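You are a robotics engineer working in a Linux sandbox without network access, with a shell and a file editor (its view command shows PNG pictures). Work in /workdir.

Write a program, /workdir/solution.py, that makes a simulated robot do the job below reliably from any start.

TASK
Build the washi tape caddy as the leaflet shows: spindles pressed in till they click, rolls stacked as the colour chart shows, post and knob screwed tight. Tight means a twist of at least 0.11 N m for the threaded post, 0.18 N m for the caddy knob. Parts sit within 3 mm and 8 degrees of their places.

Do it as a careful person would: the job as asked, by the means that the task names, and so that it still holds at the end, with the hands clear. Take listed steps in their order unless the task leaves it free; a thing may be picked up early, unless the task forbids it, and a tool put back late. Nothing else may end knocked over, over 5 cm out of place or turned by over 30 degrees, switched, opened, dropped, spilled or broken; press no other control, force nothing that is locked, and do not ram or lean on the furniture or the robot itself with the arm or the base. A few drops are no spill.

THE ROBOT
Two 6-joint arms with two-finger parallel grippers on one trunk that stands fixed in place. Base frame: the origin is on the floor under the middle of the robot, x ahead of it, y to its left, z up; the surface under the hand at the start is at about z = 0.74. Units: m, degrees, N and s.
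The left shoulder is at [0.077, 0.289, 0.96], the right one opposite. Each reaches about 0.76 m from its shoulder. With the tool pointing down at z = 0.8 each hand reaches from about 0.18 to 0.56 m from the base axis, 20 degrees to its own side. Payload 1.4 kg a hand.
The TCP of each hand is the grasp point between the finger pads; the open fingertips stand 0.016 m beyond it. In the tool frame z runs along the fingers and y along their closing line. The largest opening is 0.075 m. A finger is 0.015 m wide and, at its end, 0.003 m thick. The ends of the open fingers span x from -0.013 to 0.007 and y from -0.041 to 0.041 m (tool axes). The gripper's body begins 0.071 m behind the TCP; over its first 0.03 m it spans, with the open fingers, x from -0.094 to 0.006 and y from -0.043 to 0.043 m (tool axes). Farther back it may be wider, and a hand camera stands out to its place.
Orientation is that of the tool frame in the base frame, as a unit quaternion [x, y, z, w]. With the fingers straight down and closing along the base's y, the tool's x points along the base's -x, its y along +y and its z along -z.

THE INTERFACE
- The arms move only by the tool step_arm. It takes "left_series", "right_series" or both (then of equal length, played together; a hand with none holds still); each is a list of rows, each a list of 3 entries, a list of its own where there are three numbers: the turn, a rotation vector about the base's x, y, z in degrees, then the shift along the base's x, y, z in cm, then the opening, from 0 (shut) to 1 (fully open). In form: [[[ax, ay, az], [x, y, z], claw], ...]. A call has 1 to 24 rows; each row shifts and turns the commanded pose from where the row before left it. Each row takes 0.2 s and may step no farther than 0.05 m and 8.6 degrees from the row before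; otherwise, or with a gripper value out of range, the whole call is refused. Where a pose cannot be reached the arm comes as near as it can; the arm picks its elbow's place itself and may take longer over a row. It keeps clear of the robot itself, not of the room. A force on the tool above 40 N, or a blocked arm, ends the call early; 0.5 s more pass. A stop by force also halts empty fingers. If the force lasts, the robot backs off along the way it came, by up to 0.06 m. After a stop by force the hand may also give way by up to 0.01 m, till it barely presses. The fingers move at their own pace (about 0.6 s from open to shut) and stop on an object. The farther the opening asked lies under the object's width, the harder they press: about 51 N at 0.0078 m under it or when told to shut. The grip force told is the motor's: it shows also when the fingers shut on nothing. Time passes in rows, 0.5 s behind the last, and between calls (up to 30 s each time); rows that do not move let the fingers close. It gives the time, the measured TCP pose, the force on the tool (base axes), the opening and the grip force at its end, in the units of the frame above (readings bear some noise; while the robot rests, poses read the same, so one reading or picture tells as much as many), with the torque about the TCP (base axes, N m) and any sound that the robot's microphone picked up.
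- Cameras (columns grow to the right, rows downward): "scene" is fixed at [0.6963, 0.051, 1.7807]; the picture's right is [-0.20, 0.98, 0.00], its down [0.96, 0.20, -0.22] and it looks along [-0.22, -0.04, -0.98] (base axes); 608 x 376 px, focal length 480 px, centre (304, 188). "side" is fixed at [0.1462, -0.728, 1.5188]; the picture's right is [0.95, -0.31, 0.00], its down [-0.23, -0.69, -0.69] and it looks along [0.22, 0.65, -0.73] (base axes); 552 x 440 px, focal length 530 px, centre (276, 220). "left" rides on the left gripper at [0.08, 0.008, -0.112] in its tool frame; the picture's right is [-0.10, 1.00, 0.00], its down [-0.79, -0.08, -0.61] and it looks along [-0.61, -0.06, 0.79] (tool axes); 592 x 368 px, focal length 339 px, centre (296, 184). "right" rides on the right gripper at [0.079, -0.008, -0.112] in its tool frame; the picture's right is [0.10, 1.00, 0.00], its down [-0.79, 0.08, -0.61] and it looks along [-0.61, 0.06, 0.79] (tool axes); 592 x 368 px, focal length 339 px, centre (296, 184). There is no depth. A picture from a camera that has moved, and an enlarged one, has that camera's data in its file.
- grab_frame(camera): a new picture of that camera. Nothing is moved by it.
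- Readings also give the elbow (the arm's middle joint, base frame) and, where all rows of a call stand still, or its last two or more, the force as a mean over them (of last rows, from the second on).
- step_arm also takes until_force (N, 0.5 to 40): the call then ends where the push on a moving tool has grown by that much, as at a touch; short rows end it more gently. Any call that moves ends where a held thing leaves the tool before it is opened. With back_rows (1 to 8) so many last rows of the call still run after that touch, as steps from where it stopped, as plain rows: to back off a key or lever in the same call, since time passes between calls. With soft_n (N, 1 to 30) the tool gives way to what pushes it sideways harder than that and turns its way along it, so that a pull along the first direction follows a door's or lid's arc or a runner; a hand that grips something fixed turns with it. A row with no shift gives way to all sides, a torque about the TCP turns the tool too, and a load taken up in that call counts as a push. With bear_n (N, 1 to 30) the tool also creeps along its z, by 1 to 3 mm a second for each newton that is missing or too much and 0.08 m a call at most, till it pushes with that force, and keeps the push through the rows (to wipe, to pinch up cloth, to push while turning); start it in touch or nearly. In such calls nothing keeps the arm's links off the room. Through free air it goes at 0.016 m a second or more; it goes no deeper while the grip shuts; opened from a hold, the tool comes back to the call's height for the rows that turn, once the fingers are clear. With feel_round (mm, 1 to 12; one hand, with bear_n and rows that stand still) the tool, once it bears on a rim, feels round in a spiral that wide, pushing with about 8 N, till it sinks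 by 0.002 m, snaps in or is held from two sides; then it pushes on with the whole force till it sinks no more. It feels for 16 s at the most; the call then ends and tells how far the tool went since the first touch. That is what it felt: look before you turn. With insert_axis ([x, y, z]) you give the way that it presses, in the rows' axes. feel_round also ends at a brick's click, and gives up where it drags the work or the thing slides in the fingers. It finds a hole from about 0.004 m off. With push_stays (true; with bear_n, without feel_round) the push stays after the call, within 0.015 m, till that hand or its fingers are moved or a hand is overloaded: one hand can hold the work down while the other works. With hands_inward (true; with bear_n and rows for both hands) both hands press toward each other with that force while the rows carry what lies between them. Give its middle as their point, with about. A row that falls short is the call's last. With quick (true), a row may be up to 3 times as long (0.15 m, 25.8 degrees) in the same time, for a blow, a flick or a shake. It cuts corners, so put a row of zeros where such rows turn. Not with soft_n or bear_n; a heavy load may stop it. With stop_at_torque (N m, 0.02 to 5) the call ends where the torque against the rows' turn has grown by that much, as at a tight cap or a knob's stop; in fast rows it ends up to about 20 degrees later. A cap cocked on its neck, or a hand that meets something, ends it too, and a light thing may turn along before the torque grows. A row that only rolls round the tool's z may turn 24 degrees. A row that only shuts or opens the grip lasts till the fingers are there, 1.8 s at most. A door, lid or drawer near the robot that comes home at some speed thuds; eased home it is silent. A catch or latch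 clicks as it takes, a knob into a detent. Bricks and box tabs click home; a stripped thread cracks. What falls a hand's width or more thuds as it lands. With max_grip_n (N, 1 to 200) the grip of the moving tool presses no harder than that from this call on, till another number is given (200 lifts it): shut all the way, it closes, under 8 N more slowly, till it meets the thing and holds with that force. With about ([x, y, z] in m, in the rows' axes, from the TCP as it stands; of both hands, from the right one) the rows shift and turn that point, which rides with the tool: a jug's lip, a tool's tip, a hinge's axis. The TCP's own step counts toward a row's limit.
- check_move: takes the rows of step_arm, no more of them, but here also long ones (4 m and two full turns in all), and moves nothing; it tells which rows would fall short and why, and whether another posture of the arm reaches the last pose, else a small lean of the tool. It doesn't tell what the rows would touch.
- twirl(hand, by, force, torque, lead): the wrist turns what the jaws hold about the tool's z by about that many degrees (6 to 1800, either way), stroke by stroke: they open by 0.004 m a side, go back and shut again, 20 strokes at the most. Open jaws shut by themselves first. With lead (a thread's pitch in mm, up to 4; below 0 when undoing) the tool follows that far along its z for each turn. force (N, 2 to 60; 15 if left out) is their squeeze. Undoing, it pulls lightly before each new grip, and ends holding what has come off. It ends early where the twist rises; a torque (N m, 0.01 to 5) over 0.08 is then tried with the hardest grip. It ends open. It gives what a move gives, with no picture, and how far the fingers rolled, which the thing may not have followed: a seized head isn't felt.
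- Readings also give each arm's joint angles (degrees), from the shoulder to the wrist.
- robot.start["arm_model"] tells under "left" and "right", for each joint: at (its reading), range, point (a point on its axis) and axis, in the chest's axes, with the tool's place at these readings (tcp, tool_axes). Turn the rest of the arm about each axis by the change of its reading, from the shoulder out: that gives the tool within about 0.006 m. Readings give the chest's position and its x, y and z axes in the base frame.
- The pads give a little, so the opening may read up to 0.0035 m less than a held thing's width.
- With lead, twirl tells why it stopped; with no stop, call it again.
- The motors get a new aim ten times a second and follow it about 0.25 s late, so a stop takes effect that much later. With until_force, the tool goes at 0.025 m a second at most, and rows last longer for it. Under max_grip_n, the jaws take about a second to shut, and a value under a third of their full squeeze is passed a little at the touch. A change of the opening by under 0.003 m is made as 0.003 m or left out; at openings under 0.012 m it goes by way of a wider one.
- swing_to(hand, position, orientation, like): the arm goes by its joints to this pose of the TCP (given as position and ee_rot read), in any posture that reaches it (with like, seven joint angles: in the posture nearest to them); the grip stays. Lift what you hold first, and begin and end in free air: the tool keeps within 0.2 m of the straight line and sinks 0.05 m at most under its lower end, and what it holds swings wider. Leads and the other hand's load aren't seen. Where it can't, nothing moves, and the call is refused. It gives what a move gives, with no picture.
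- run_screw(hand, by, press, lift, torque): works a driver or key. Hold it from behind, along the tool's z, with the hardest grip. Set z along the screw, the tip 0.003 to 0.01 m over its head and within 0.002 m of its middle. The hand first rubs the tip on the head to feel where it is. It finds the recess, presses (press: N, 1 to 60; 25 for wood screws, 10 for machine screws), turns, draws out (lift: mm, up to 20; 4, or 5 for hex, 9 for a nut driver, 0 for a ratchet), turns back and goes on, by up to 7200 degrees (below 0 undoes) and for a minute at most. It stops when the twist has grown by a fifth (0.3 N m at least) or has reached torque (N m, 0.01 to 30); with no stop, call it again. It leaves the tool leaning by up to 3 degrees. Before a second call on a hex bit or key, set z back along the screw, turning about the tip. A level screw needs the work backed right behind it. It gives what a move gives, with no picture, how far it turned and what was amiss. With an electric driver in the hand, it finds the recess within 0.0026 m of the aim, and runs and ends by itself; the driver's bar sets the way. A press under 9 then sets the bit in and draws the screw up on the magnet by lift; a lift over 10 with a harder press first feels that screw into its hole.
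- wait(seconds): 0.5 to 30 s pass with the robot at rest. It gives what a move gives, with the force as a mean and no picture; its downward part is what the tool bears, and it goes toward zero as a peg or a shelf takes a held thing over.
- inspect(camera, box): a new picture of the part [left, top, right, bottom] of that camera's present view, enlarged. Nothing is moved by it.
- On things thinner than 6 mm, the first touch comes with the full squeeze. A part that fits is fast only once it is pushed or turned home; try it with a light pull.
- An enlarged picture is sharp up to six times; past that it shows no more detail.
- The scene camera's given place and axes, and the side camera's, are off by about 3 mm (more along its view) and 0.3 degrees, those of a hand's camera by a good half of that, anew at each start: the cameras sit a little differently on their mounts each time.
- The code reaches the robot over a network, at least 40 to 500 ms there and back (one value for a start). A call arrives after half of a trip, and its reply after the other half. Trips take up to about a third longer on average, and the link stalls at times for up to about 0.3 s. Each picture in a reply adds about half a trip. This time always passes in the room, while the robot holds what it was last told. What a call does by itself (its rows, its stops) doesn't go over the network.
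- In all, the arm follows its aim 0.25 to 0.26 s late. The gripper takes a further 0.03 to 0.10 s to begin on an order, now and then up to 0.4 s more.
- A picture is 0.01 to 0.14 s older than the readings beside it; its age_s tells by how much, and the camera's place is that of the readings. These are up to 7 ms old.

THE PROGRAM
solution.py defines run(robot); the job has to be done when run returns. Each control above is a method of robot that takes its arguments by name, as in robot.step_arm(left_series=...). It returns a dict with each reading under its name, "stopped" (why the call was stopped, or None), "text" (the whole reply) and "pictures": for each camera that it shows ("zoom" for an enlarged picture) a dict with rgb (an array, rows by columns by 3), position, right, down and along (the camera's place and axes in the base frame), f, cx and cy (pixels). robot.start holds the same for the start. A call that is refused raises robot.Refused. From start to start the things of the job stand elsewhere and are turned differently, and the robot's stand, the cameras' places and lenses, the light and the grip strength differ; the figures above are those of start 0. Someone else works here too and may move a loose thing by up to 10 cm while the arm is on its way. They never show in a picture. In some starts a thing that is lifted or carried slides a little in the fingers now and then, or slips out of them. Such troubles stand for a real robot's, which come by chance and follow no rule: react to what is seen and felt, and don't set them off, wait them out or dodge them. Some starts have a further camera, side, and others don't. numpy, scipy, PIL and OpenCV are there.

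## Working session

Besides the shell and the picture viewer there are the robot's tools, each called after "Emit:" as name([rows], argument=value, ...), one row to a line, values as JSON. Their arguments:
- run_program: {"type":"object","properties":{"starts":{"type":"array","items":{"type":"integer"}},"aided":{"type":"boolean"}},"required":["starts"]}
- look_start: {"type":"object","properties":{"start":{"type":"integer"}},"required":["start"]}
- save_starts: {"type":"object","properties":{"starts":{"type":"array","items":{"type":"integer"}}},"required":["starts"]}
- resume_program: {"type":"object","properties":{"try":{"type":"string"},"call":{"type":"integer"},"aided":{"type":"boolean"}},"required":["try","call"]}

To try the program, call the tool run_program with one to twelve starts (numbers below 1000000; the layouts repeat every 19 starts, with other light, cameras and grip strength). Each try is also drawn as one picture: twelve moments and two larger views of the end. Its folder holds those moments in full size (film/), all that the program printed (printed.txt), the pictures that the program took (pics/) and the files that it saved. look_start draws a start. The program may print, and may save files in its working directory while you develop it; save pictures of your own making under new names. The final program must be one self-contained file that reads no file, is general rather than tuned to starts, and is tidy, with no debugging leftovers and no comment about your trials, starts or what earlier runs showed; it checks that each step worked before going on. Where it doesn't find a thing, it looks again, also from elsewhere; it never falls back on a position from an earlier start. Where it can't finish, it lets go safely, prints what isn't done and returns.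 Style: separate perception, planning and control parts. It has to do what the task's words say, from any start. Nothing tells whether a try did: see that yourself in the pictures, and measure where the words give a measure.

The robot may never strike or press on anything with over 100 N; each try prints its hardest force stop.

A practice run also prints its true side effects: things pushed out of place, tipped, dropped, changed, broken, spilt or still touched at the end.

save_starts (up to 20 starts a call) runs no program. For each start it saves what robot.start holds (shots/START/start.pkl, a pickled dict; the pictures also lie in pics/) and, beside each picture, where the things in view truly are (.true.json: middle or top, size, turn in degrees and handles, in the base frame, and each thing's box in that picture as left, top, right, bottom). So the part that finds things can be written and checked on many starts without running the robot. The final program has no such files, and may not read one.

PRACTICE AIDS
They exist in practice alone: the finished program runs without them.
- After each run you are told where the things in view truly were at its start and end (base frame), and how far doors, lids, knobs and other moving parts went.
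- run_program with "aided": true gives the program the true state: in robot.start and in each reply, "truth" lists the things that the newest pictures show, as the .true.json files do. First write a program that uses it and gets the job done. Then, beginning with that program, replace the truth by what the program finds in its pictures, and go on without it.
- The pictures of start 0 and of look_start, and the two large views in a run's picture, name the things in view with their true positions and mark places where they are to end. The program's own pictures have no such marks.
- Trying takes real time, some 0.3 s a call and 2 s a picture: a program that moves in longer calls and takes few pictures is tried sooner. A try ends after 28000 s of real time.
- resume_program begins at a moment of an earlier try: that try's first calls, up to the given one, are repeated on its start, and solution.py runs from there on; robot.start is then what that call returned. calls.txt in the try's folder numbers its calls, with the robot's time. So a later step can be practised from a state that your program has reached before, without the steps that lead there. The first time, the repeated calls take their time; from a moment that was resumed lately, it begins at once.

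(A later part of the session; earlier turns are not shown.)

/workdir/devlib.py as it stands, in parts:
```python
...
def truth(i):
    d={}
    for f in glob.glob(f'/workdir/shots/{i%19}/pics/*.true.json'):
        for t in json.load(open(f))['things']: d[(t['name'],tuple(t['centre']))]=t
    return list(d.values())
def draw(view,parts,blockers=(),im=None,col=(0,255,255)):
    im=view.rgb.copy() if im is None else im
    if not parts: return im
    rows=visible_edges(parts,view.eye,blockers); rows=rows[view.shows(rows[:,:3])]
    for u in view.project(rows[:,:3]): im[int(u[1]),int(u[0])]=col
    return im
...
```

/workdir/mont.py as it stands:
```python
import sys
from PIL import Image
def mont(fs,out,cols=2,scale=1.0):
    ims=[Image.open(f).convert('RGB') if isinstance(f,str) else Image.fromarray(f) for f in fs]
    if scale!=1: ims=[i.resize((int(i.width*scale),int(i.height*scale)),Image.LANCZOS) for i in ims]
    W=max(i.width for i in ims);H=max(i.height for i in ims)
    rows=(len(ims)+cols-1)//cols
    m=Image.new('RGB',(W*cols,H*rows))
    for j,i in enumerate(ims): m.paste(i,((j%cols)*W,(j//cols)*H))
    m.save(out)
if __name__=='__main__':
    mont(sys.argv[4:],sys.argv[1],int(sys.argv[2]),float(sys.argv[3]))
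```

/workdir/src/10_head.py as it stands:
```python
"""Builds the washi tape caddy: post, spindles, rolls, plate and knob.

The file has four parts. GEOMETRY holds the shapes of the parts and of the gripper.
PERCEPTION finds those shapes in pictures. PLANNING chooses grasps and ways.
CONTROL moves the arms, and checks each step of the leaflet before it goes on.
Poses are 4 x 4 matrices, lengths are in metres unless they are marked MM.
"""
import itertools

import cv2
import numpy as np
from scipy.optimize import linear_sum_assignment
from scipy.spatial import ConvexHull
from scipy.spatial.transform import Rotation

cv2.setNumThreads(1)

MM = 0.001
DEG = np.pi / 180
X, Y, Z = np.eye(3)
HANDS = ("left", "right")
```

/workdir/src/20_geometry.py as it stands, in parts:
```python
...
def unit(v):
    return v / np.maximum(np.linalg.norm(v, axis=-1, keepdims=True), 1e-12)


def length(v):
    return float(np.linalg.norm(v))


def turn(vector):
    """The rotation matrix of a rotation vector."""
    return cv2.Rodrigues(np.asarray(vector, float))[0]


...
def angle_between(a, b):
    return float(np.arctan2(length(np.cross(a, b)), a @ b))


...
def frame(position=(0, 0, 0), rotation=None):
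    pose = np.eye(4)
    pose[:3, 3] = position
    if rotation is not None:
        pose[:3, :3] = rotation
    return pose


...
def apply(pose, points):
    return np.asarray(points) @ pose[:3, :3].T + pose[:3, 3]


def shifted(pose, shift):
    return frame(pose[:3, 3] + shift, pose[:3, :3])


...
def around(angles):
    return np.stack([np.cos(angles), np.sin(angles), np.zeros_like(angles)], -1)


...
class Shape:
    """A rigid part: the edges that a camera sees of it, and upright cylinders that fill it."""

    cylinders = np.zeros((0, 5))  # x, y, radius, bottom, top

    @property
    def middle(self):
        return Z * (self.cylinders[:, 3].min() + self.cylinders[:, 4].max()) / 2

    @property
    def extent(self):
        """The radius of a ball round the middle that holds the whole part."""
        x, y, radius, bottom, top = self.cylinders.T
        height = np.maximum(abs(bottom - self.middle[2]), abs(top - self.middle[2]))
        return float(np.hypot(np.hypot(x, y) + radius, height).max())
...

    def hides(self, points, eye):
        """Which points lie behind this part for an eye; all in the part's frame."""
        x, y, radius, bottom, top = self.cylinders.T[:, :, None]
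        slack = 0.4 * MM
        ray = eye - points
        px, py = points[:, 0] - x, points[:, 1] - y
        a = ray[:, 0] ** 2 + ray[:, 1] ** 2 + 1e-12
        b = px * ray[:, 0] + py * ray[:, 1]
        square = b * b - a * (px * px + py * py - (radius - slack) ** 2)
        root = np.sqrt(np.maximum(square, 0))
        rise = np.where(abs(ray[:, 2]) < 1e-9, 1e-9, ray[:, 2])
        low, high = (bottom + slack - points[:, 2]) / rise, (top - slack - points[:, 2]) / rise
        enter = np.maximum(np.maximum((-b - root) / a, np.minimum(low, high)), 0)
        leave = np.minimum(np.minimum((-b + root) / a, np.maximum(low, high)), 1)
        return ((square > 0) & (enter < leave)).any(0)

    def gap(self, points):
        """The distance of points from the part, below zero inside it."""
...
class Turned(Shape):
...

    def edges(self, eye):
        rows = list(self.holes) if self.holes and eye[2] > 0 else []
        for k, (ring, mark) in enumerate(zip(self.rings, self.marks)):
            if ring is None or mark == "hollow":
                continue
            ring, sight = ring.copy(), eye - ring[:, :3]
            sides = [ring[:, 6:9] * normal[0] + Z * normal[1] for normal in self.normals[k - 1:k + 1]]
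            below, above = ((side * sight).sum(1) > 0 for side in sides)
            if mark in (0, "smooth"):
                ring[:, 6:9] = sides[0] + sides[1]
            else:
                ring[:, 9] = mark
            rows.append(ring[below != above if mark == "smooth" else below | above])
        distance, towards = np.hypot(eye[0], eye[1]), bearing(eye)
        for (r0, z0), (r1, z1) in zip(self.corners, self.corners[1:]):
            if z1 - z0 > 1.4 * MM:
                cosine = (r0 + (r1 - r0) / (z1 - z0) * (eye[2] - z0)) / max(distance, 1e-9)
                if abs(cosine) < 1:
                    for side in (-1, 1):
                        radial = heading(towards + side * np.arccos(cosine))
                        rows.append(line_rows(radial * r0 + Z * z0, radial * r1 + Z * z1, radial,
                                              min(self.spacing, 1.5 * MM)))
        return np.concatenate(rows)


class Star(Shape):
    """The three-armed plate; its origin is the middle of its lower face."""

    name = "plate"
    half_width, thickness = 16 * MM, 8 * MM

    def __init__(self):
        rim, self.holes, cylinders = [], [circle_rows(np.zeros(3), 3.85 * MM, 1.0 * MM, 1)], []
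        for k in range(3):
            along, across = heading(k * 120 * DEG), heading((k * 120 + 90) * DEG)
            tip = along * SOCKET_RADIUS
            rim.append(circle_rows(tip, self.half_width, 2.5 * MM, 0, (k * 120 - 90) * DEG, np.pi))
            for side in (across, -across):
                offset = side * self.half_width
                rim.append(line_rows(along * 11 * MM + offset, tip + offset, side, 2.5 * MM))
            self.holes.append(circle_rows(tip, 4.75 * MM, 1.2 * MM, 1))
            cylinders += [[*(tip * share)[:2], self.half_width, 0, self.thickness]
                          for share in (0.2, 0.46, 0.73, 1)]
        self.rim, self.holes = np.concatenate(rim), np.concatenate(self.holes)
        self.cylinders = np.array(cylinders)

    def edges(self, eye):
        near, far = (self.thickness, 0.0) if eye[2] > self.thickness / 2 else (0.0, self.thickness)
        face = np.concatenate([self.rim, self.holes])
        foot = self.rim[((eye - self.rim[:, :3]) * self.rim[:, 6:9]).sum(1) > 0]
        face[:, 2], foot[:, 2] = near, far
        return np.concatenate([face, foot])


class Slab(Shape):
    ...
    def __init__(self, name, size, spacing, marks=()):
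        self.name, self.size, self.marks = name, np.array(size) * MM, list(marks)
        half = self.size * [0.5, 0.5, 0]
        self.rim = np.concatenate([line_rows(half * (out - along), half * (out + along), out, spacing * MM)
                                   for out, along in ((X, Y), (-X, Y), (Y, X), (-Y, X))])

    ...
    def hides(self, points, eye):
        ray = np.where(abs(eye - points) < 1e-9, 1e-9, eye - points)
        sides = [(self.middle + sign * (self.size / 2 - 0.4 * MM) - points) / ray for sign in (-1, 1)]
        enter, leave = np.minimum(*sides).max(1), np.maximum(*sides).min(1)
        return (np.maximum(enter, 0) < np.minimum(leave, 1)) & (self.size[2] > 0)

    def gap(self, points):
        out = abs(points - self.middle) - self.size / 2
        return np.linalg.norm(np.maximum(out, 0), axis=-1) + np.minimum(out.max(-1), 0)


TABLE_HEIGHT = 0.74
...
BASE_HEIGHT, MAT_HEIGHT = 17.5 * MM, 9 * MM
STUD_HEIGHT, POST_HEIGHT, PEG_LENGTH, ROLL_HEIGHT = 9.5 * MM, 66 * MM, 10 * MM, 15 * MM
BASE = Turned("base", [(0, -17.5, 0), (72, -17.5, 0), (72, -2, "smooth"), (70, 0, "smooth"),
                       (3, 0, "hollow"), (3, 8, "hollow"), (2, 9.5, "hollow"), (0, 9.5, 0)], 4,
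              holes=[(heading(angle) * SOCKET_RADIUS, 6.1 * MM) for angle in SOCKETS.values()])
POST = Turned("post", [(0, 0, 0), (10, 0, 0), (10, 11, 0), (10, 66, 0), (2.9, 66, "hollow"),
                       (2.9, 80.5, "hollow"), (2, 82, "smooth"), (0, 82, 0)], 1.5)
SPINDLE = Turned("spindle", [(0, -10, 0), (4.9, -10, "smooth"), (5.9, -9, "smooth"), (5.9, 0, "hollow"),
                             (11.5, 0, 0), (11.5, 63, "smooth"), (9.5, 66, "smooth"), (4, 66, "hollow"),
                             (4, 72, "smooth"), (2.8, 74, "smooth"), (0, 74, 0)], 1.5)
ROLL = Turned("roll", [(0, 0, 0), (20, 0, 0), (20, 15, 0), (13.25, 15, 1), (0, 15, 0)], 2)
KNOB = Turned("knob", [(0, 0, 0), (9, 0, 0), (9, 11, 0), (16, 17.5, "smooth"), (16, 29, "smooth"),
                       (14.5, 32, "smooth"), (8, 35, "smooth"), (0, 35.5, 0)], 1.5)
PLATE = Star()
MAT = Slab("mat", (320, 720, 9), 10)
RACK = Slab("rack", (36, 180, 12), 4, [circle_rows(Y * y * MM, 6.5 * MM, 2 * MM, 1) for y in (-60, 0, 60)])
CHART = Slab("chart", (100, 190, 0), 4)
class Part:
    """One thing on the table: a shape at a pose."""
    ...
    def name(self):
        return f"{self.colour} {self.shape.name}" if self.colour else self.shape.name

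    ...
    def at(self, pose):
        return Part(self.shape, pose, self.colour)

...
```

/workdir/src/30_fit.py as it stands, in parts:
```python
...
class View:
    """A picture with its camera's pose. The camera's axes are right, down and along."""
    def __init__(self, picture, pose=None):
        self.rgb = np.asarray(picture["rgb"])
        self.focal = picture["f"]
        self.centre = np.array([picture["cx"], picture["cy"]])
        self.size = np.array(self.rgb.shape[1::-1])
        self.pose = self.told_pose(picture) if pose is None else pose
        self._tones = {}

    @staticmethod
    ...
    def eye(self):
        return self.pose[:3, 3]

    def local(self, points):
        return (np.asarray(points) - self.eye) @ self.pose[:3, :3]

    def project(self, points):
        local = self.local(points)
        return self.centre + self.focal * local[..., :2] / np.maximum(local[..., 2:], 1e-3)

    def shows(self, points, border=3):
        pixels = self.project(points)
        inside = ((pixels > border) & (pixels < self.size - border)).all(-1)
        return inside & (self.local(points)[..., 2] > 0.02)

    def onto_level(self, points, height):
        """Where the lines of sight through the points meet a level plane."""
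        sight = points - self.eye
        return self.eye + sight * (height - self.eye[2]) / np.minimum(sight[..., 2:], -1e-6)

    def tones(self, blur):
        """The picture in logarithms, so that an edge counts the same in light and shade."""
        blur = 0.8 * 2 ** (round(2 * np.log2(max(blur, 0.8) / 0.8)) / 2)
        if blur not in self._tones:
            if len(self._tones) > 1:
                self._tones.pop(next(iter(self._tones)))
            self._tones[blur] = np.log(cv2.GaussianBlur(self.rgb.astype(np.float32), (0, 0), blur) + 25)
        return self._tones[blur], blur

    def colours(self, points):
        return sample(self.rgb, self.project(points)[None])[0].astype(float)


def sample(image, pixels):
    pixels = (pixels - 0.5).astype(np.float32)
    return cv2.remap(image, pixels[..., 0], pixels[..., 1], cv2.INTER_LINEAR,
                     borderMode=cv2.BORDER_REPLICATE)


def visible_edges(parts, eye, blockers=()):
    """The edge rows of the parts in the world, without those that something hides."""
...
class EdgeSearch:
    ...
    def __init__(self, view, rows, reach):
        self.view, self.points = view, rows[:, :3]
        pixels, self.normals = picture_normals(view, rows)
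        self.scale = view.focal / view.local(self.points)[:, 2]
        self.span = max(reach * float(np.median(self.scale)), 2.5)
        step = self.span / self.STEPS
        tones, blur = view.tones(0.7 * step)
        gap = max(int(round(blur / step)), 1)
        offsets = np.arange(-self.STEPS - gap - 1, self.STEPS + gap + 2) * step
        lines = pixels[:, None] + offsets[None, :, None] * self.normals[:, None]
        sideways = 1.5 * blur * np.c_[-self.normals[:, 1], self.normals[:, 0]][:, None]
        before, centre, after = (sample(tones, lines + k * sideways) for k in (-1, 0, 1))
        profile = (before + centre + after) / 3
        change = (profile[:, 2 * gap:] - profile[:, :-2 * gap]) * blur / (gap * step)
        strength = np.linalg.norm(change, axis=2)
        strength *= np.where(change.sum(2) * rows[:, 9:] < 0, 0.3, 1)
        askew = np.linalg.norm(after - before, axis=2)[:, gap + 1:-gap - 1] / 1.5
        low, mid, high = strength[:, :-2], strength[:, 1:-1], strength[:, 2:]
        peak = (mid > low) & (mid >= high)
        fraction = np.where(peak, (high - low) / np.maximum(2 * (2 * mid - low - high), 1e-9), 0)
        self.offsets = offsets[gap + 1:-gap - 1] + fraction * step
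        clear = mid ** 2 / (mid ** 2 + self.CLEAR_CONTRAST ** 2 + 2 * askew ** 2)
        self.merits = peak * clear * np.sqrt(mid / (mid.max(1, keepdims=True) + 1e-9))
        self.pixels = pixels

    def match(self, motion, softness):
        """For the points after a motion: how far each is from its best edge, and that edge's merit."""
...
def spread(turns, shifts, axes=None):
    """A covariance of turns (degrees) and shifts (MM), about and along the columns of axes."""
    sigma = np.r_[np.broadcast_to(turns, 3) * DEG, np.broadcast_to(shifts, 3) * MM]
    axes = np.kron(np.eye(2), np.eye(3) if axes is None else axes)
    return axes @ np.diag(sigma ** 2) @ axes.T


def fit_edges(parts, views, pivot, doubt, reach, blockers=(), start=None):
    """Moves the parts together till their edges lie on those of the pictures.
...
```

View /workdir/tmp/m.png

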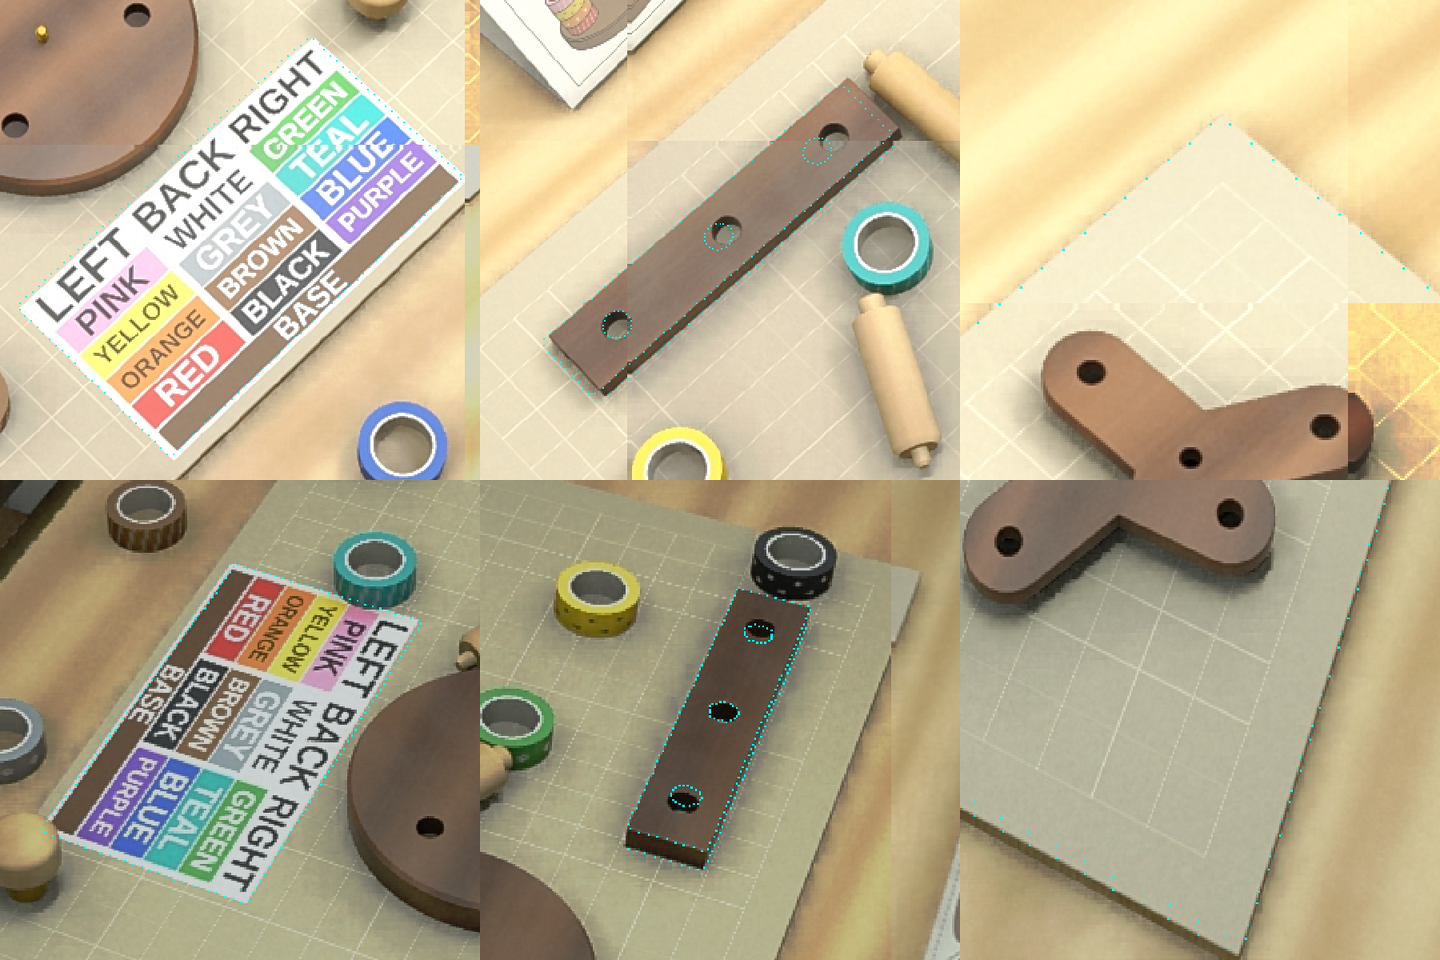

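```bash
cd /workdir && python3 - <<'E'
s=open('src/20_geometry.py').read()
a=s.index('    @property\n    def skin(self):'); b=s.index('    def hides(self, points, eye):\n        """Which points lie behind this part')
s=s[:a]+'''    @functools.cache
    def skin(self, spacing):
        """Points on the part's outside."""
        rings = []
        for x, y, radius, bottom, top in self.cylinders:
            count = 4 * int(np.ceil(np.pi * radius / spacing / 2))
            ring = radius * around(np.arange(count) * 2 * np.pi / count)
            rings += [ring + [x, y, z] for z in np.linspace(bottom, top, 2 + int((top - bottom) / spacing))]
        return np.concatenate(rings)

'''+s[b:]
s=s.replace('for y in (-60, 0, 60)]','for y in (-65, 0, 65)]')
s=s.replace('''    def edges(self, eye):
        near = ((eye - self.rim''','''    def skin(self, spacing):
        return np.concatenate([self.rim[:, :3], self.rim[:, :3] - Z * self.size[2]])

    def edges(self, eye):
        near = ((eye - self.rim''')
open('src/20_geometry.py','w').write(s)
s=open('src/10_head.py').read().replace('import itertools','import functools\nimport itertools'); open('src/10_head.py','w').write(s)
s=open('src/30_fit.py').read()
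a=s.index('    def tones(self, blur):'); b=s.index('    def colours(self, points):')
s=s[:a]+'''    def tones(self, pixels, blur):
        """The picture at these pixels in logarithms, so that an edge counts the same in light and shade."""
        flat = pixels.reshape(-1, 2)
        low = np.clip(flat.min(0) - 3 * blur - 2, 0, self.size - 2).astype(int)
        high = np.clip(flat.max(0) + 3 * blur + 2, low + 2, self.size).astype(int)
        cut = self.rgb[low[1]:high[1], low[0]:high[0]].astype(np.float32)
        return np.log(sample(cv2.GaussianBlur(cut, (0, 0), blur), pixels - low) + 25)

'''+s[b:]
s=s.replace("        self._tones = {}\n","")
s=s.replace('''        tones, blur = view.tones(0.7 * step)
''','''        blur = max(0.7 * step, 0.8)
''')
s=s.replace('''        before, centre, after = (sample(tones, lines + k * sideways) for k in (-1, 0, 1))
''','''        before, centre, after = np.split(view.tones(np.concatenate([lines - sideways, lines, lines + sideways]), blur), 3)
''')
open('src/30_fit.py','w').write(s)
E
cat > src/35_spot.py <<'E'
def edge_field(tones, faint):
    """Each pixel's edge as a complex number: near 1 in size if clear, its angle twice the normal's."""
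    slope = cv2.Sobel(tones, cv2.CV_32F, 0, 1) / 8 + 1j * cv2.Sobel(tones, cv2.CV_32F, 1, 0) / 8
    return ((slope ** 2).sum(2) / ((abs(slope) ** 2).sum(2) + faint ** 2)).astype(np.complex64)


class TopView:
    """Views from one eye laid out on the level of the mat, where a part looks alike wherever it is."""

    LEVEL = TABLE_HEIGHT + MAT_HEIGHT

    def __init__(self, views, region, cell, border):
        self.eye, self.onto_level, self.cell = views[0].eye, views[0].onto_level, cell
        self.low, self.high = np.array(region)
        self.origin = self.low - border
        axes = [np.arange(start, end, cell) for start, end in zip(self.origin, self.high + border)]
        grid = np.stack(np.meshgrid(*axes, [self.LEVEL], indexing="ij"), -1)[:, :, 0].astype(np.float32)
        self.field, self.shown = np.zeros(grid.shape[:2], np.complex64), np.zeros(grid.shape[:2], bool)
        for view in views:
            shown = view.shows(grid, 0)
            if shown.any():
                cut = tuple(slice(index.min(), index.max() + 1) for index in np.nonzero(shown))
                scale = view.focal / np.median(view.local(grid[shown])[:, 2])
                tones = view.tones(view.project(grid[cut]), max(0.5 * cell * scale, 0.6))
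                field = edge_field(cv2.GaussianBlur(tones, (0, 0), 0.8), 0.035)
                self.field[shown], self.shown[shown] = field[shown[cut]], True

    def erase(self, parts):
        """Blanks the edges of known parts, so that they are not taken for others."""
        known = np.zeros(self.field.shape, np.uint8)
        for part in parts:
            rows = visible_edges([part], self.eye)
            for stretch in np.linspace(-0.5, 0.5, 5) * part.shape.spacing:
                cells = self.cells(rows[:, :3] + stretch * rows[:, 3:6])
                known[tuple(cells[((cells >= 0) & (cells < known.shape)).all(1)].T)] = 1
        self.field[cv2.dilate(known, np.ones((3, 3), np.uint8)) > 0] = 0

    def cells(self, points):
        return np.round((self.onto_level(points, self.LEVEL)[:, :2] - self.origin) / self.cell).astype(int)

    def matches(self, parts, patch):
        """The likeliest places for parts that are posed over the origin, as (score, part), best first."""
        found = []
        counts = np.maximum(np.round((self.high - self.low) / patch), 1).astype(int)
        size = (self.high - self.low) / counts
        reach = np.ceil(size / self.cell / 2).astype(int) + 1
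        for index in np.ndindex(*counts):
            centre = np.round((self.low + size * (np.array(index) + 0.5) - self.origin) / self.cell).astype(int)
            if self.shown[tuple(slice(c - r, c + r) for c, r in zip(centre, reach))].any():
                place = np.r_[self.origin + centre * self.cell, 0]
                for part in parts:
                    found += self.peaks(part.at(shifted(part.pose, place)), reach)
        return sorted(found, key=lambda match: -match[0])

    def peaks(self, part, reach):
        rows = visible_edges([part], self.eye)
        rows = rows[np.linspace(0, len(rows) - 1, min(len(rows), 90)).astype(int)]
        along = unit(self.onto_level(rows[:, :3] + 1e-4 * rows[:, 3:6], self.LEVEL)
                     - self.onto_level(rows[:, :3], self.LEVEL))
        weights = -(along[:, 0] - 1j * along[:, 1]) ** 2 / len(rows)
        total = np.zeros(2 * reach + 1, np.complex64)
        for corner, weight in zip(self.cells(rows[:, :3]) - reach, weights.astype(np.complex64)):
            window = self.field[corner[0]:corner[0] + total.shape[0], corner[1]:corner[1] + total.shape[1]]
            if window.shape == total.shape:
                total += weight * window
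        scores = total.real.copy()
        tops = np.argwhere((scores == cv2.dilate(scores, np.ones((9, 9)))) & (scores > 0.15))
        return [(scores[tuple(top)], part.at(shifted(part.pose, np.r_[(top - reach) * self.cell, 0])))
                for top in sorted(tops, key=lambda top: -scores[tuple(top)])[:6]]


def resting_poses(shape, tilt, turns=1, sweep=360, rise=0.0):
    """A shape's poses at a tilt (degrees), on the mat's level, with its middle over the origin."""
    poses = []
    for angle in np.arange(turns) * sweep / turns:
        rotation = turn(Z * angle * DEG) @ turn(Y * tilt * DEG)
        middle, lowest = rotation @ shape.middle, (shape.skin(3 * MM) @ rotation[2]).min()
        poses.append(frame([-middle[0], -middle[1], TopView.LEVEL + rise - lowest], rotation))
    return poses


E
cat > src/40_survey.py <<'E'
class Scene:
    """What is known to stand on the table."""

    def __init__(self):
        self.parts = []

    def all(self, shape):
        return [part for part in self.parts if part.shape is shape]

    def the(self, shape):
        return self.all(shape)[0]

    def near(self, place, radius, but=()):
        return [part for part in self.parts
                if part not in but and length(part.middle - place) < radius + part.shape.extent]

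    def floors(self):
        return [part for part in self.parts if part.shape in (MAT, RACK, BASE)]

    def ground(self, points):
        """The height of the surface that a thing would rest on at these points."""
        flat = np.array(points, float).reshape(-1, 3)
        heights = np.full(len(flat), TABLE_HEIGHT)
        for floor in self.floors():
            flat[:, 2] = floor.pose[2, 3] - 2.5 * MM
            heights = np.where(floor.gap(flat) < 0, np.maximum(heights, floor.pose[2, 3]), heights)
        return heights.reshape(np.shape(points)[:-1])

    def settled(self, part):
        """The part as it comes to rest at its place: flat, or tipped over the mat's edge."""
        skin = apply(part.pose, part.shape.skin(3 * MM)) - part.middle

        def height(rotation):
            points = skin @ rotation.T
            return float((self.ground(points + part.middle) - points[:, 2]).max())

        best, lowest = np.eye(3), height(np.eye(3))
        under = self.ground(skin[skin[:, 2] < skin[:, 2].min() + 4 * MM] + part.middle)
        if np.ptp(under) > 0 and self.all(MAT):
            for axis in np.r_[self.the(MAT).pose[:3, :2].T, -self.the(MAT).pose[:3, :2].T]:
                for tilt in np.arange(2, 29, 2) * DEG:
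                    level = height(turn(axis * tilt))
                    if level < lowest - 0.2 * MM:
                        best, lowest = turn(axis * tilt), level
        centre = np.r_[part.middle[:2], lowest]
        return part.at(frame(centre, best) @ frame(-part.middle) @ part.pose)

    def crowded(self, part):
        """Whether the part would be inside a known one."""
        skin = apply(part.pose, part.shape.skin(6 * MM) * 0.75 + part.shape.middle * 0.25)
        return any(other.gap(skin).min() < -1.5 * MM for other in self.near(part.middle, part.shape.extent)
                   if other.shape not in (MAT, CHART, RACK))


def rest_guesses(scene, part, eye):
    """Where along its line of sight a spotted part may rest, and how it would lie there."""
    guesses = []
    for level in sorted({TABLE_HEIGHT, *(floor.pose[2, 3] for floor in scene.floors())}):
        sight = (part.middle - eye) / (part.middle[2] - eye[2])
        moved = part.at(shifted(part.pose, sight * (level - TopView.LEVEL)))
        for nudge in np.array([(0, 0, 0), (3, 3, 0), (-3, -3, 0), (3, -3, 0), (-3, 3, 0)]) * MM:
            if abs(scene.ground(moved.middle + nudge) - level) < MM:
                rested = scene.settled(moved.at(shifted(moved.pose, nudge)))
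                back = part.middle + sight * (rested.middle[2] - part.middle[2]) - rested.middle
                guess = rested.at(shifted(rested.pose, back))
                if all(angle_between(guess.axis, other.axis) > 5 * DEG
                       or abs(guess.middle[2] - other.middle[2]) > 2.5 * MM for other in guesses):
                    guesses.append(guess)
    return guesses


def rest_doubt(part, shift):
    """How far off a resting part may be, if its place is known to within shift (MM)."""
    slope = angle_between(part.axis, Z)
    tipped = min(slope, abs(slope - np.pi / 2), np.pi - slope) > 1.5 * DEG
    tilt, rise = (5, 2) if tipped else (0.3, 0.3)
    return spread([tilt, tilt, 5], [shift, shift, rise])


def refit(scene, part, views, doubt, reach, blockers=()):
    """The part moved onto its edges in the views, and the fit that did it."""
    others = [other for other in scene.near(part.middle, 0.12, [part]) if other.shape not in (MAT, CHART)]
    fit = fit_edges([part], views, part.middle, doubt, reach, [*others, *blockers])
    return part.at(fit.motion @ part.pose), fit


def face_points(part):
    """Points where the part shows its own colour."""
    if part.shape is ROLL:
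        ring = 17.3 * MM * around(np.arange(24) * 15 * DEG)
        return apply(part.pose, ring + Z * (ROLL_HEIGHT if part.axis[2] > 0 else 0))
    return apply(part.pose, part.shape.skin(6 * MM) * 0.6 + part.shape.middle * 0.4)


def tint(scene, points, views, around_point, radius, owner=None, blockers=()):
    """The colour at some points, in logarithms, against that of the mat under the same light."""
    ring = around_point + np.concatenate([(radius + gap) * around(np.arange(36) * 10 * DEG) for gap in (0.012, 0.02, 0.03)])
    ring[:, 2] = scene.ground(ring)
    ring = ring[(ring[:, 2] < TopView.LEVEL + MM) & (scene.the(CHART).gap(ring) > 2 * MM)]
    for blocker in (*scene.near(around_point, 0.15, [owner]), *blockers):
        points = points[~blocker.hides(points, views[0].eye)]
        ring = ring[~blocker.hides(ring, views[0].eye)]
    view = max(views, key=lambda view: min(view.shows(points).mean(), view.shows(ring).mean())) if len(points) and len(ring) else None
    if view is None:
        return None
    points, ring = points[view.shows(points)], ring[view.shows(ring)]
    if len(points) < 4 or len(ring) < 8:
        return None
    ground = np.log(view.colours(ring) + 20) - (ring[:, 2:] < TABLE_HEIGHT + MM) * TABLE_TINT
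    return np.median(np.log(view.colours(points) + 20), axis=0) - np.median(ground, axis=0)


TABLE_TINT = np.array([0.1, 0.0, -0.25])


def spot(scene, top, views, shape, poses, patch, tries, blockers=()):
    """The places where a shape is seen, as (support, part), best first."""
    tried, found = [], []
    for _, part in top.matches([Part(shape, pose) for pose in poses], patch):
        if len(tried) == tries:
            break
        if any(length(part.middle - other.middle) < 8 * MM and part.axis @ other.axis > 0.9 for other in tried):
            continue
        guesses = [part] if isinstance(shape, Slab) or shape in (BASE, PLATE) else rest_guesses(scene, part, top.eye)
        guesses = [guess for guess in guesses if not scene.crowded(guess)]
        if guesses:
            tried.append(part)
            fits = [refit(scene, guess, views, rest_doubt(guess, 3), 2 * top.cell, blockers) for guess in guesses]
            part, fit = max(fits, key=lambda pair: pair[1].support)
            found.append((fit.support, part))
    return sorted(found, key=lambda pair: -pair[0])


E
sed -i 's/    name = "plate"/    name, spacing = "plate", 2.5 * MM/; s/self.name, self.size, self.marks = name, np.array(size) \* MM, list(marks)/self.name, self.size, self.spacing, self.marks = name, np.array(size) * MM, spacing * MM, list(marks)/' src/20_geometry.py
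cat > t_spot.py <<'E'
from devlib import *
import sys
def survey_views(i):
    st,tiles,log=pickle.load(open(f'/workdir/runs/008_start{i}/log.pkl','rb'))
    return st,[View(t) for t in tiles.values()],log
if __name__=='__main__':
  ims=[]; out={}
  for i in range(10):
    st,V,log=survey_views(i); t=time.time(); sc=Scene(); R=((.15,-.55),(.8,.55))
    tv=TopView(V,R,1.5*MM,.11); tc=TopView(V,((.25,-.4),(.78,.4)),3*MM,.42); line=f'{i} {time.time()-t:.1f}'
    for shape,poses,n,T,patch,tries in ((MAT,resting_poses(MAT,0,120,180,-.009),1,tc,1,2),(CHART,resting_poses(CHART,0,45,180),1,tc,1,2),(BASE,resting_poses(BASE,0,12,120),1,tv,.3,2),(RACK,resting_poses(RACK,0,45,180),1,tc,1,6),(PLATE,resting_poses(PLATE,0,20,120,.008),1,tv,.3,2),
        (ROLL,resting_poses(ROLL,0),12,tv,.12,18),(POST,resting_poses(POST,0),1,tv,.06,6),(SPINDLE,resting_poses(SPINDLE,90,45),3,tv,.25,14),(KNOB,resting_poses(KNOB,0),1,tv,.1,8)):
        t=time.time(); m=spot(sc,T,V,shape,poses,patch,tries); got=[]; rest=[]
        for s,p in m:
            if len(got)<n and not sc.crowded(p): got.append((s,p)); sc.parts.append(p)
            elif not sc.crowded(p) or n==1: rest.append((s,p))
        tv.erase([p for s,p in got])
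        line+=f' | {shape.name[:3]} {time.time()-t:.0f}s '+' '.join(f'{s:.2f}' for s,p in got[-3:])+' / '+' '.join(f'{s:.2f}' for s,p in rest[:1])
    print(line); out[i]=[(p.shape.name,p.pose) for p in sc.parts]
    v=View(st['pictures']['scene']); v=View(dict(rgb=cv2.resize(v.rgb,None,fx=2,fy=2),f=v.focal*2,cx=v.centre[0]*2,cy=v.centre[1]*2),v.pose)
  pickle.dump(out,open('tmp/maps.pkl','wb'))
E
python3 t_spot.py
```

```text
0 1.5 | mat 1s 0.87 / 0.70 | cha 1s 0.83 / 0.36 | bas 1s 0.94 / 0.16 | rac 1s 0.67 / 0.47 | pla 1s 0.85 / 0.12 | rol 1s 0.86 0.85 0.80 / 0.27 | pos 1s 0.87 / 0.55 | spi 3s 0.51 0.50 0.49 / 0.44 | kno 0s 0.42 / 0.36
1 1.4 | mat 1s 0.92 / 0.68 | cha 0s 0.62 / 0.42 | bas 1s 0.97 / 0.17 | rac 1s 0.76 / 0.49 | pla 1s 0.70 / 0.23 | rol 1s 0.91 0.91 0.89 / 0.25 | pos 1s 0.52 / 0.47 | spi 3s 0.56 0.48 0.43 / 0.36 | kno 0s 0.78 / 0.47
2 1.2 | mat 1s 0.83 / 0.20 | cha 0s 0.69 / 0.41 | bas 1s 0.98 / 0.14 | rac 0s 0.33 / 0.32 | pla 1s 0.88 / 0.19 | rol 1s 0.89 0.84 0.82 / 0.32 | pos 1s 0.92 / 0.33 | spi 4s 0.57 0.51 0.47 / 0.44 | kno 1s 0.47 / 0.39
3 1.5 | mat 1s 0.89 / 0.44 | cha 0s 0.53 / 0.34 | bas 1s 0.88 / 0.15 | rac 1s 0.79 / 0.32 | pla 1s 0.77 / 0.18 | rol 1s 0.85 0.81 0.78 / 0.30 | pos 1s 0.92 / 0.46 | spi 3s 0.52 0.43 0.43 / 0.41 | kno 0s 0.32 / 0.31
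4 1.5 | mat 1s 0.43 / 0.22 | cha 0s 0.54 / 0.37 | bas 1s 0.77 / 0.16 | rac 1s 0.76 / 0.35 | pla 1s 0.83 / 0.15 | rol 1s 0.87 0.58 0.57 / 0.35 | pos 1s 0.78 / 0.62 | spi 3s 0.55 0.55 0.54 / 0.48 | kno 0s 0.78 / 0.45
5 1.1 | mat 1s 0.76 / 0.64 | cha 0s 0.63 / 0.48 | bas 1s 0.94 / 0.15 | rac 0s 0.75 / 0.29 | pla 1s 0.80 / 0.31 | rol 1s 0.88 0.82 0.80 / 0.29 | pos 0s 0.74 / 0.59 | spi 3s 0.59 0.53 0.45 / 0.39 | kno 0s 0.45 / 0.41
6 1.4 | mat 1s 0.73 / 0.14 | cha 0s 0.65 / 0.65 | bas 1s 0.96 / 0.16 | rac 0s 0.69 / 0.35 | pla 1s 0.85 / 0.21 | rol 1s 0.90 0.90 0.88 / 0.25 | pos 1s 0.72 / 0.54 | spi 4s 0.68 0.66 0.58 / 0.40 | kno 1s 0.75 / 0.55
7 1.2 | mat 1s 0.71 / 0.56 | cha 0s 0.65 / 0.37 | bas 1s 0.97 / 0.14 | rac 0s 0.89 / 0.49 | pla 1s 0.87 / 0.36 | rol 1s 0.91 0.89 0.88 / 0.26 | pos 1s 0.93 / 0.48 | spi 3s 0.56 0.54 0.43 / 0.40 | kno 0s 0.70 / 0.43
8 1.1 | mat 1s 0.78 / 0.59 | cha 0s 0.74 / 0.40 | bas 1s 0.97 / 0.17 | rac 0s 0.85 / 0.40 | pla 1s 0.87 / 0.26 | rol 1s 0.90 0.89 0.88 / 0.29 | pos 1s 0.90 / 0.38 | spi 3s 0.77 0.69 0.59 / 0.42 | kno 0s 0.43 / 0.35
9 1.1 | mat 1s 0.60 / 0.32 | cha 0s 0.81 / 0.59 | bas 0s 0.83 / 0.03 | rac 0s 0.72 / 0.49 | pla 1s 0.17 / 0.14 | rol 1s 0.87 0.83 0.75 / 0.27 | pos 0s 0.96 / 0.37 | spi 3s 0.59 0.42 0.40 / 0.37 | kno 0s 0.30 / 0.28
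```

```bash
cd /workdir && cat >> devlib.py <<'E'
SH={s.name:s for s in (MAT,CHART,BASE,RACK,PLATE,ROLL,POST,SPINDLE,KNOB)}
def cut(V,parts,c=None,r=.055,n=220,blockers=()):
    c=parts[0].middle if c is None else c
    v=max(V,key=lambda v:np.minimum(v.project(c),v.size-v.project(c)).min()); s=n/2/(r*v.focal/v.local(c)[2]); u=v.project(c)
    M=np.array([[s,0,n/2-s*u[0]+(s-1)/2],[0,s,n/2-s*u[1]+(s-1)/2]]); im=cv2.warpAffine(v.rgb,M,(n,n),flags=cv2.INTER_CUBIC)
    w=View(dict(rgb=im,f=v.focal*s,cx=n/2-s*(u[0]-v.centre[0]),cy=n/2-s*(u[1]-v.centre[1])),v.pose)
    return draw(w,parts,blockers,col=(255,0,0))
E
python3 - <<'E'
from t_spot import *
M=pickle.load(open('tmp/maps.pkl','rb')); ims=[]
for i in (0,1,2,3,4,5,7,9):
    st,V,log=survey_views(i)
    for n,p in M[i]:
        if n in('spindle','knob','post'): ims.append(cut(V,[Part(SH[n],p)],n=200))
        if n==('plate' if i==9 else 'rack'): ims.append(cut(V,[Part(SH[n],p)],r=.1,n=200))
mont(ims,'tmp/m.png',6)
E
```

```text
(no output)
```

View /workdir/tmp/m.png

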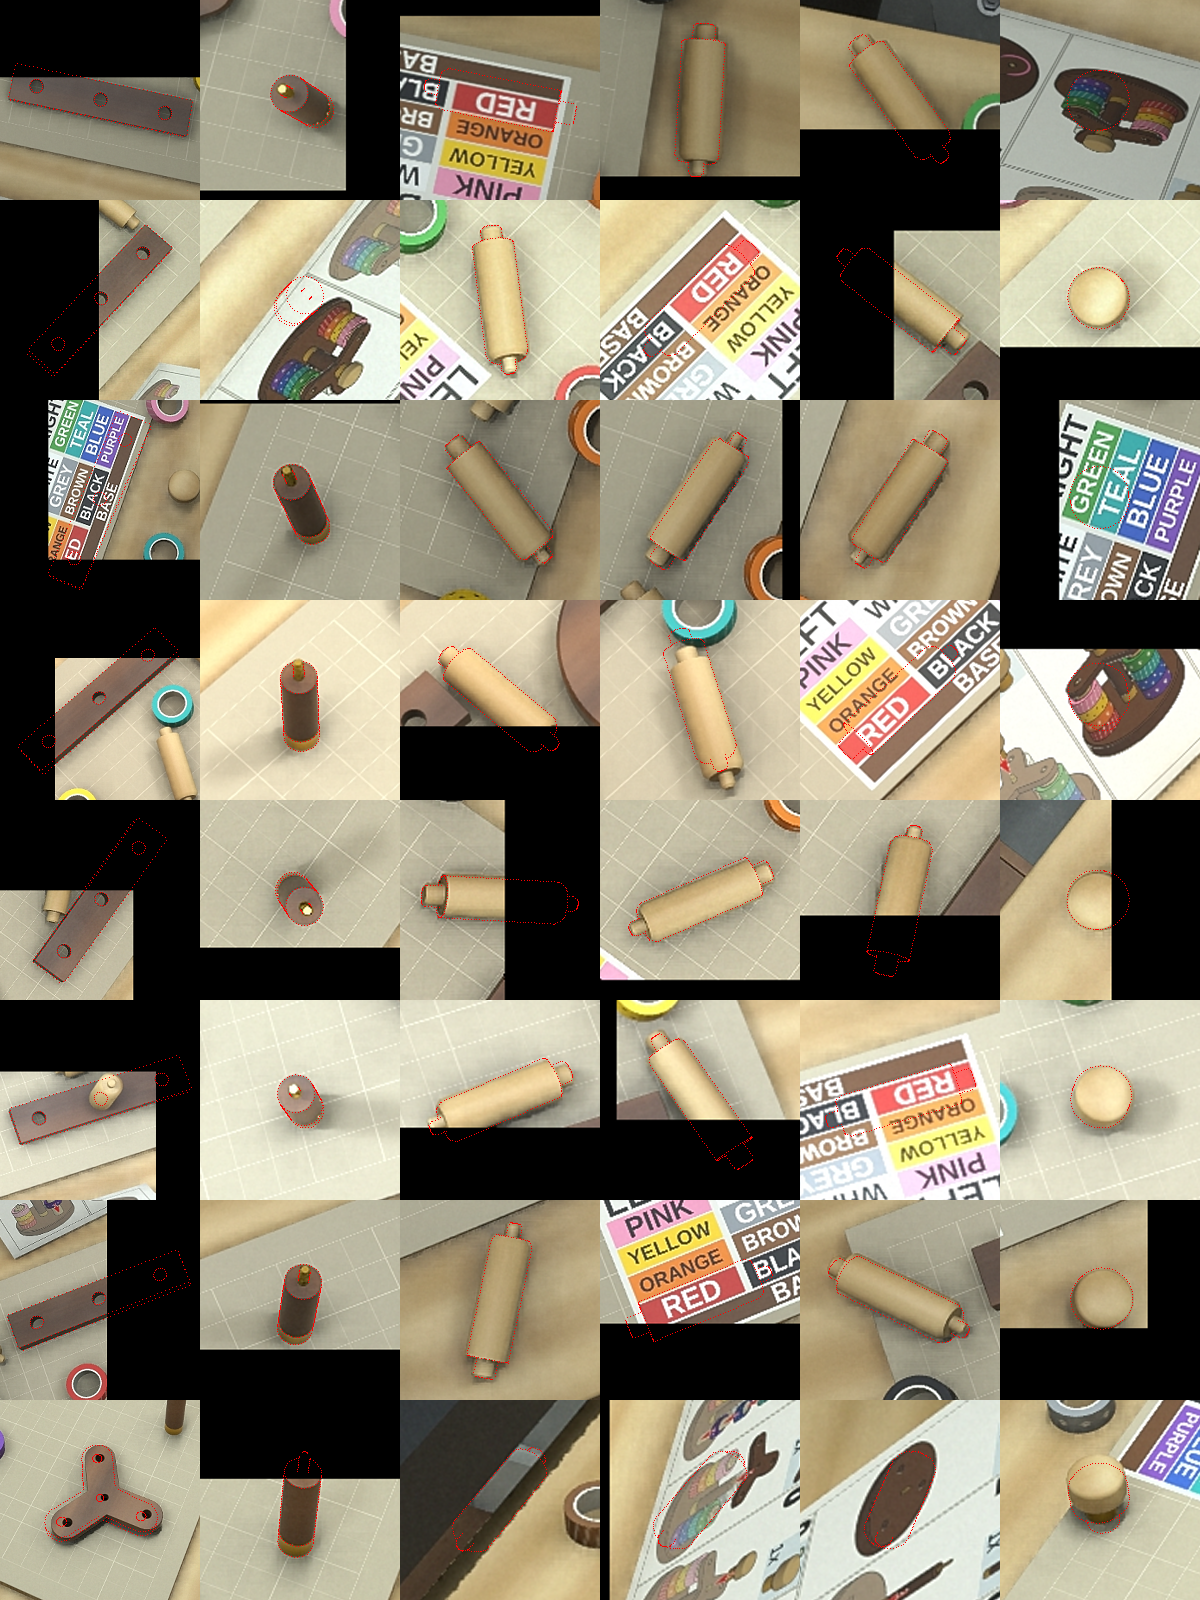

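```bash
cd /workdir && python3 - <<'E'
from t_spot import *
M=pickle.load(open('tmp/maps.pkl','rb'))
good={0:[1,2],1:[0,2,3],2:[0,1,2],3:[0],4:[0,1,2,3],5:[0,1,3],7:[0,2,3]}
R={}
for i in range(10):
    st,V,log=survey_views(i); sc=Scene(); sc.parts=[Part(SH[n],p) for n,p in M[i]]
    mat=sc.the(MAT); line=str(i)
    # table vs mat
    d=[]
    for v in V:
        pts=np.random.default_rng(0).uniform([-.22,-.5,0],[.15,.5,0],(3000,3)); pts=apply(mat.pose,pts); pts[:,2]=sc.ground(pts); ok=v.shows(pts)
        a,b=pts[ok&(pts[:,2]<.741)],pts[ok&(abs(pts[:,2]-.749)<.001)]
        if len(a)>60 and len(b)>60: ca,cb=np.median(v.colours(a),0),np.median(v.colours(b),0); d.append(np.log(ca+20)-np.log(cb+20))
    line+=f' mat {cb} table {np.median(d,0).round(2)} sd {np.std(d,0).round(2)}'
    L=sc.all(SPINDLE)+sc.all(KNOB)
    for p in [L[k] for k in good.get(i,[])]+[sc.the(POST),sc.the(BASE)]:
        t=tint(sc,face_points(p),V,p.middle,p.shape.extent,p); line+=f' {p.shape.name[0]}{None if t is None else t.round(2)}'
    print(line)
    T=[t for t in st['truth']+truth(i) if 'roll' in t['name']]
    for p in sc.all(ROLL):
        t=min(T,key=lambda t:length(t['centre']-p.middle)); R.setdefault(t['name'][:-11],[]).append(tint(sc,face_points(p),V,p.middle,.02,p))
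        if abs(t['centre'][2]-p.middle[2])>.0021 or abs(angle_between(p.axis,Z)/DEG-t['tilt'])>5: print('   ',t['name'],t['centre'],t['tilt'],p.middle,angle_between(p.axis,Z)/DEG)
for k,v in R.items(): v=np.array([x for x in v if x is not None]); print(k,len(v),v.mean(0).round(2),v.mean(1).std().round(2),(v-v.mean(1,keepdims=True)).std(0).round(2))
E
```

```text
0 mat [138. 136. 116.] table [ 0.01 -0.09 -0.23] sd [0.04 0.05 0.07] s[ 0.09  0.01 -0.19] s[ 0.12  0.   -0.27] pNone b[-0.26 -0.36 -0.31]
1 mat [218. 218. 187.] table [ 0.03 -0.05 -0.18] sd [0.01 0.01 0.02] s[ 0.05 -0.04 -0.2 ] s[ 0.01 -0.08 -0.24] k[ 0.09  0.05 -0.05] p[ 0.09  0.06 -0.02] b[-0.24 -0.34 -0.3 ]
2 mat [167. 165. 145.] table [ 0.03 -0.05 -0.18] sd [0.02 0.03 0.03] s[ 0.09  0.   -0.19] s[ 0.01 -0.09 -0.27] s[ 0.03 -0.11 -0.39] p[-0.84 -0.96 -1.05] b[-0.32 -0.42 -0.38]
3 mat [239. 229. 196.] table [ 0.03 -0.06 -0.16] sd [0.01 0.01 0.03] s[ 0.02 -0.07 -0.23] pNone b[-0.36 -0.49 -0.48]
4 mat [187. 183. 158.] table [ 0.   -0.06 -0.15] sd [0.03 0.02 0.01] s[ 0.14  0.05 -0.21] s[ 0.08  0.   -0.15] s[ 0.05 -0.05 -0.22] k[ 0.18  0.07 -0.18] p[-0.37 -0.48 -0.48] b[-0.27 -0.37 -0.33]
    orange washi roll [0.404, 0.261, 0.756] 0 [0.4072 0.2613 0.7475] 0.037904052263566246
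    black washi roll [0.45, 0.403, 0.753] 17 [0.4529 0.4025 0.7475] 0.07142758223908229
    yellow washi roll [0.312, 0.399, 0.754] 19 [0.3153 0.3976 0.7475] 0.007940619960773115
5 mat [217. 214. 190.] table [ 0.03 -0.06 -0.19] sd [0.09 0.1  0.11] s[ 0.05 -0.06 -0.23] s[ 0.18  0.1  -0.1 ] k[ 0.09  0.01 -0.13] p[-0.33 -0.46 -0.47] b[-0.23 -0.37 -0.38]
6 mat [173. 168. 147.] table [ 0.03 -0.03 -0.1 ] sd [0.04 0.02 0.05] pNone b[-0.26 -0.36 -0.32]
    black washi roll [0.615, 0.277, 0.756] 0 [0.6141 0.2772 0.7475] 0.05393488154961806
7 mat [177. 176. 156.] table [ 0.02 -0.07 -0.21] sd [0.02 0.02 0.03] s[ 0.09 -0.03 -0.25] s[ 0.13  0.04 -0.15] k[ 0.15  0.04 -0.22] p[-0.85 -0.98 -1.06] b[-0.33 -0.43 -0.4 ]
8 mat [144. 138. 116.] table [ 0.01 -0.04 -0.17] sd [0.02 0.03 0.03] pNone b[-0.32 -0.44 -0.43]
    yellow washi roll [0.488, 0.282, 0.756] 0 [0.4895 0.2809 0.7475] 0.1269325868284931
9 mat [192. 190. 164.] table [ 0.   -0.08 -0.22] sd [0.02 0.03 0.04] p[-0.76 -0.99 -1.15] b[-0.39 -0.59 -0.64]
orange 10 [ 0.22 -0.2  -0.77] 0.04 [0.07 0.02 0.09]
teal 10 [-0.84  0.03  0.08] 0.03 [0.02 0.02 0.04]
blue 10 [-0.74 -0.41  0.12] 0.03 [0.02 0.01 0.03]
purple 6 [-0.24 -0.52  0.12] 0.03 [0.06 0.02 0.08]
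yellow 10 [ 0.24  0.18 -0.69] 0.05 [0.1  0.05 0.14]
pink 8 [ 0.23 -0.05  0.12] 0.05 [0.05 0.03 0.04]
green 10 [-0.58 -0.01 -0.49] 0.05 [0.02 0.02 0.04]
red 10 [ 0.09 -0.68 -0.66] 0.05 [0.04 0.03 0.04]
black 10 [-0.92 -0.87 -0.78] 0.07 [0.03 0.02 0.05]
white 8 [0.26 0.28 0.3 ] 0.07 [0.01 0.02 0.03]
brown 8 [-0.21 -0.44 -0.65] 0.03 [0.03 0.02 0.05]
grey 8 [-0.11 -0.05 -0.  ] 0.04 [0.03 0.02 0.04]
```

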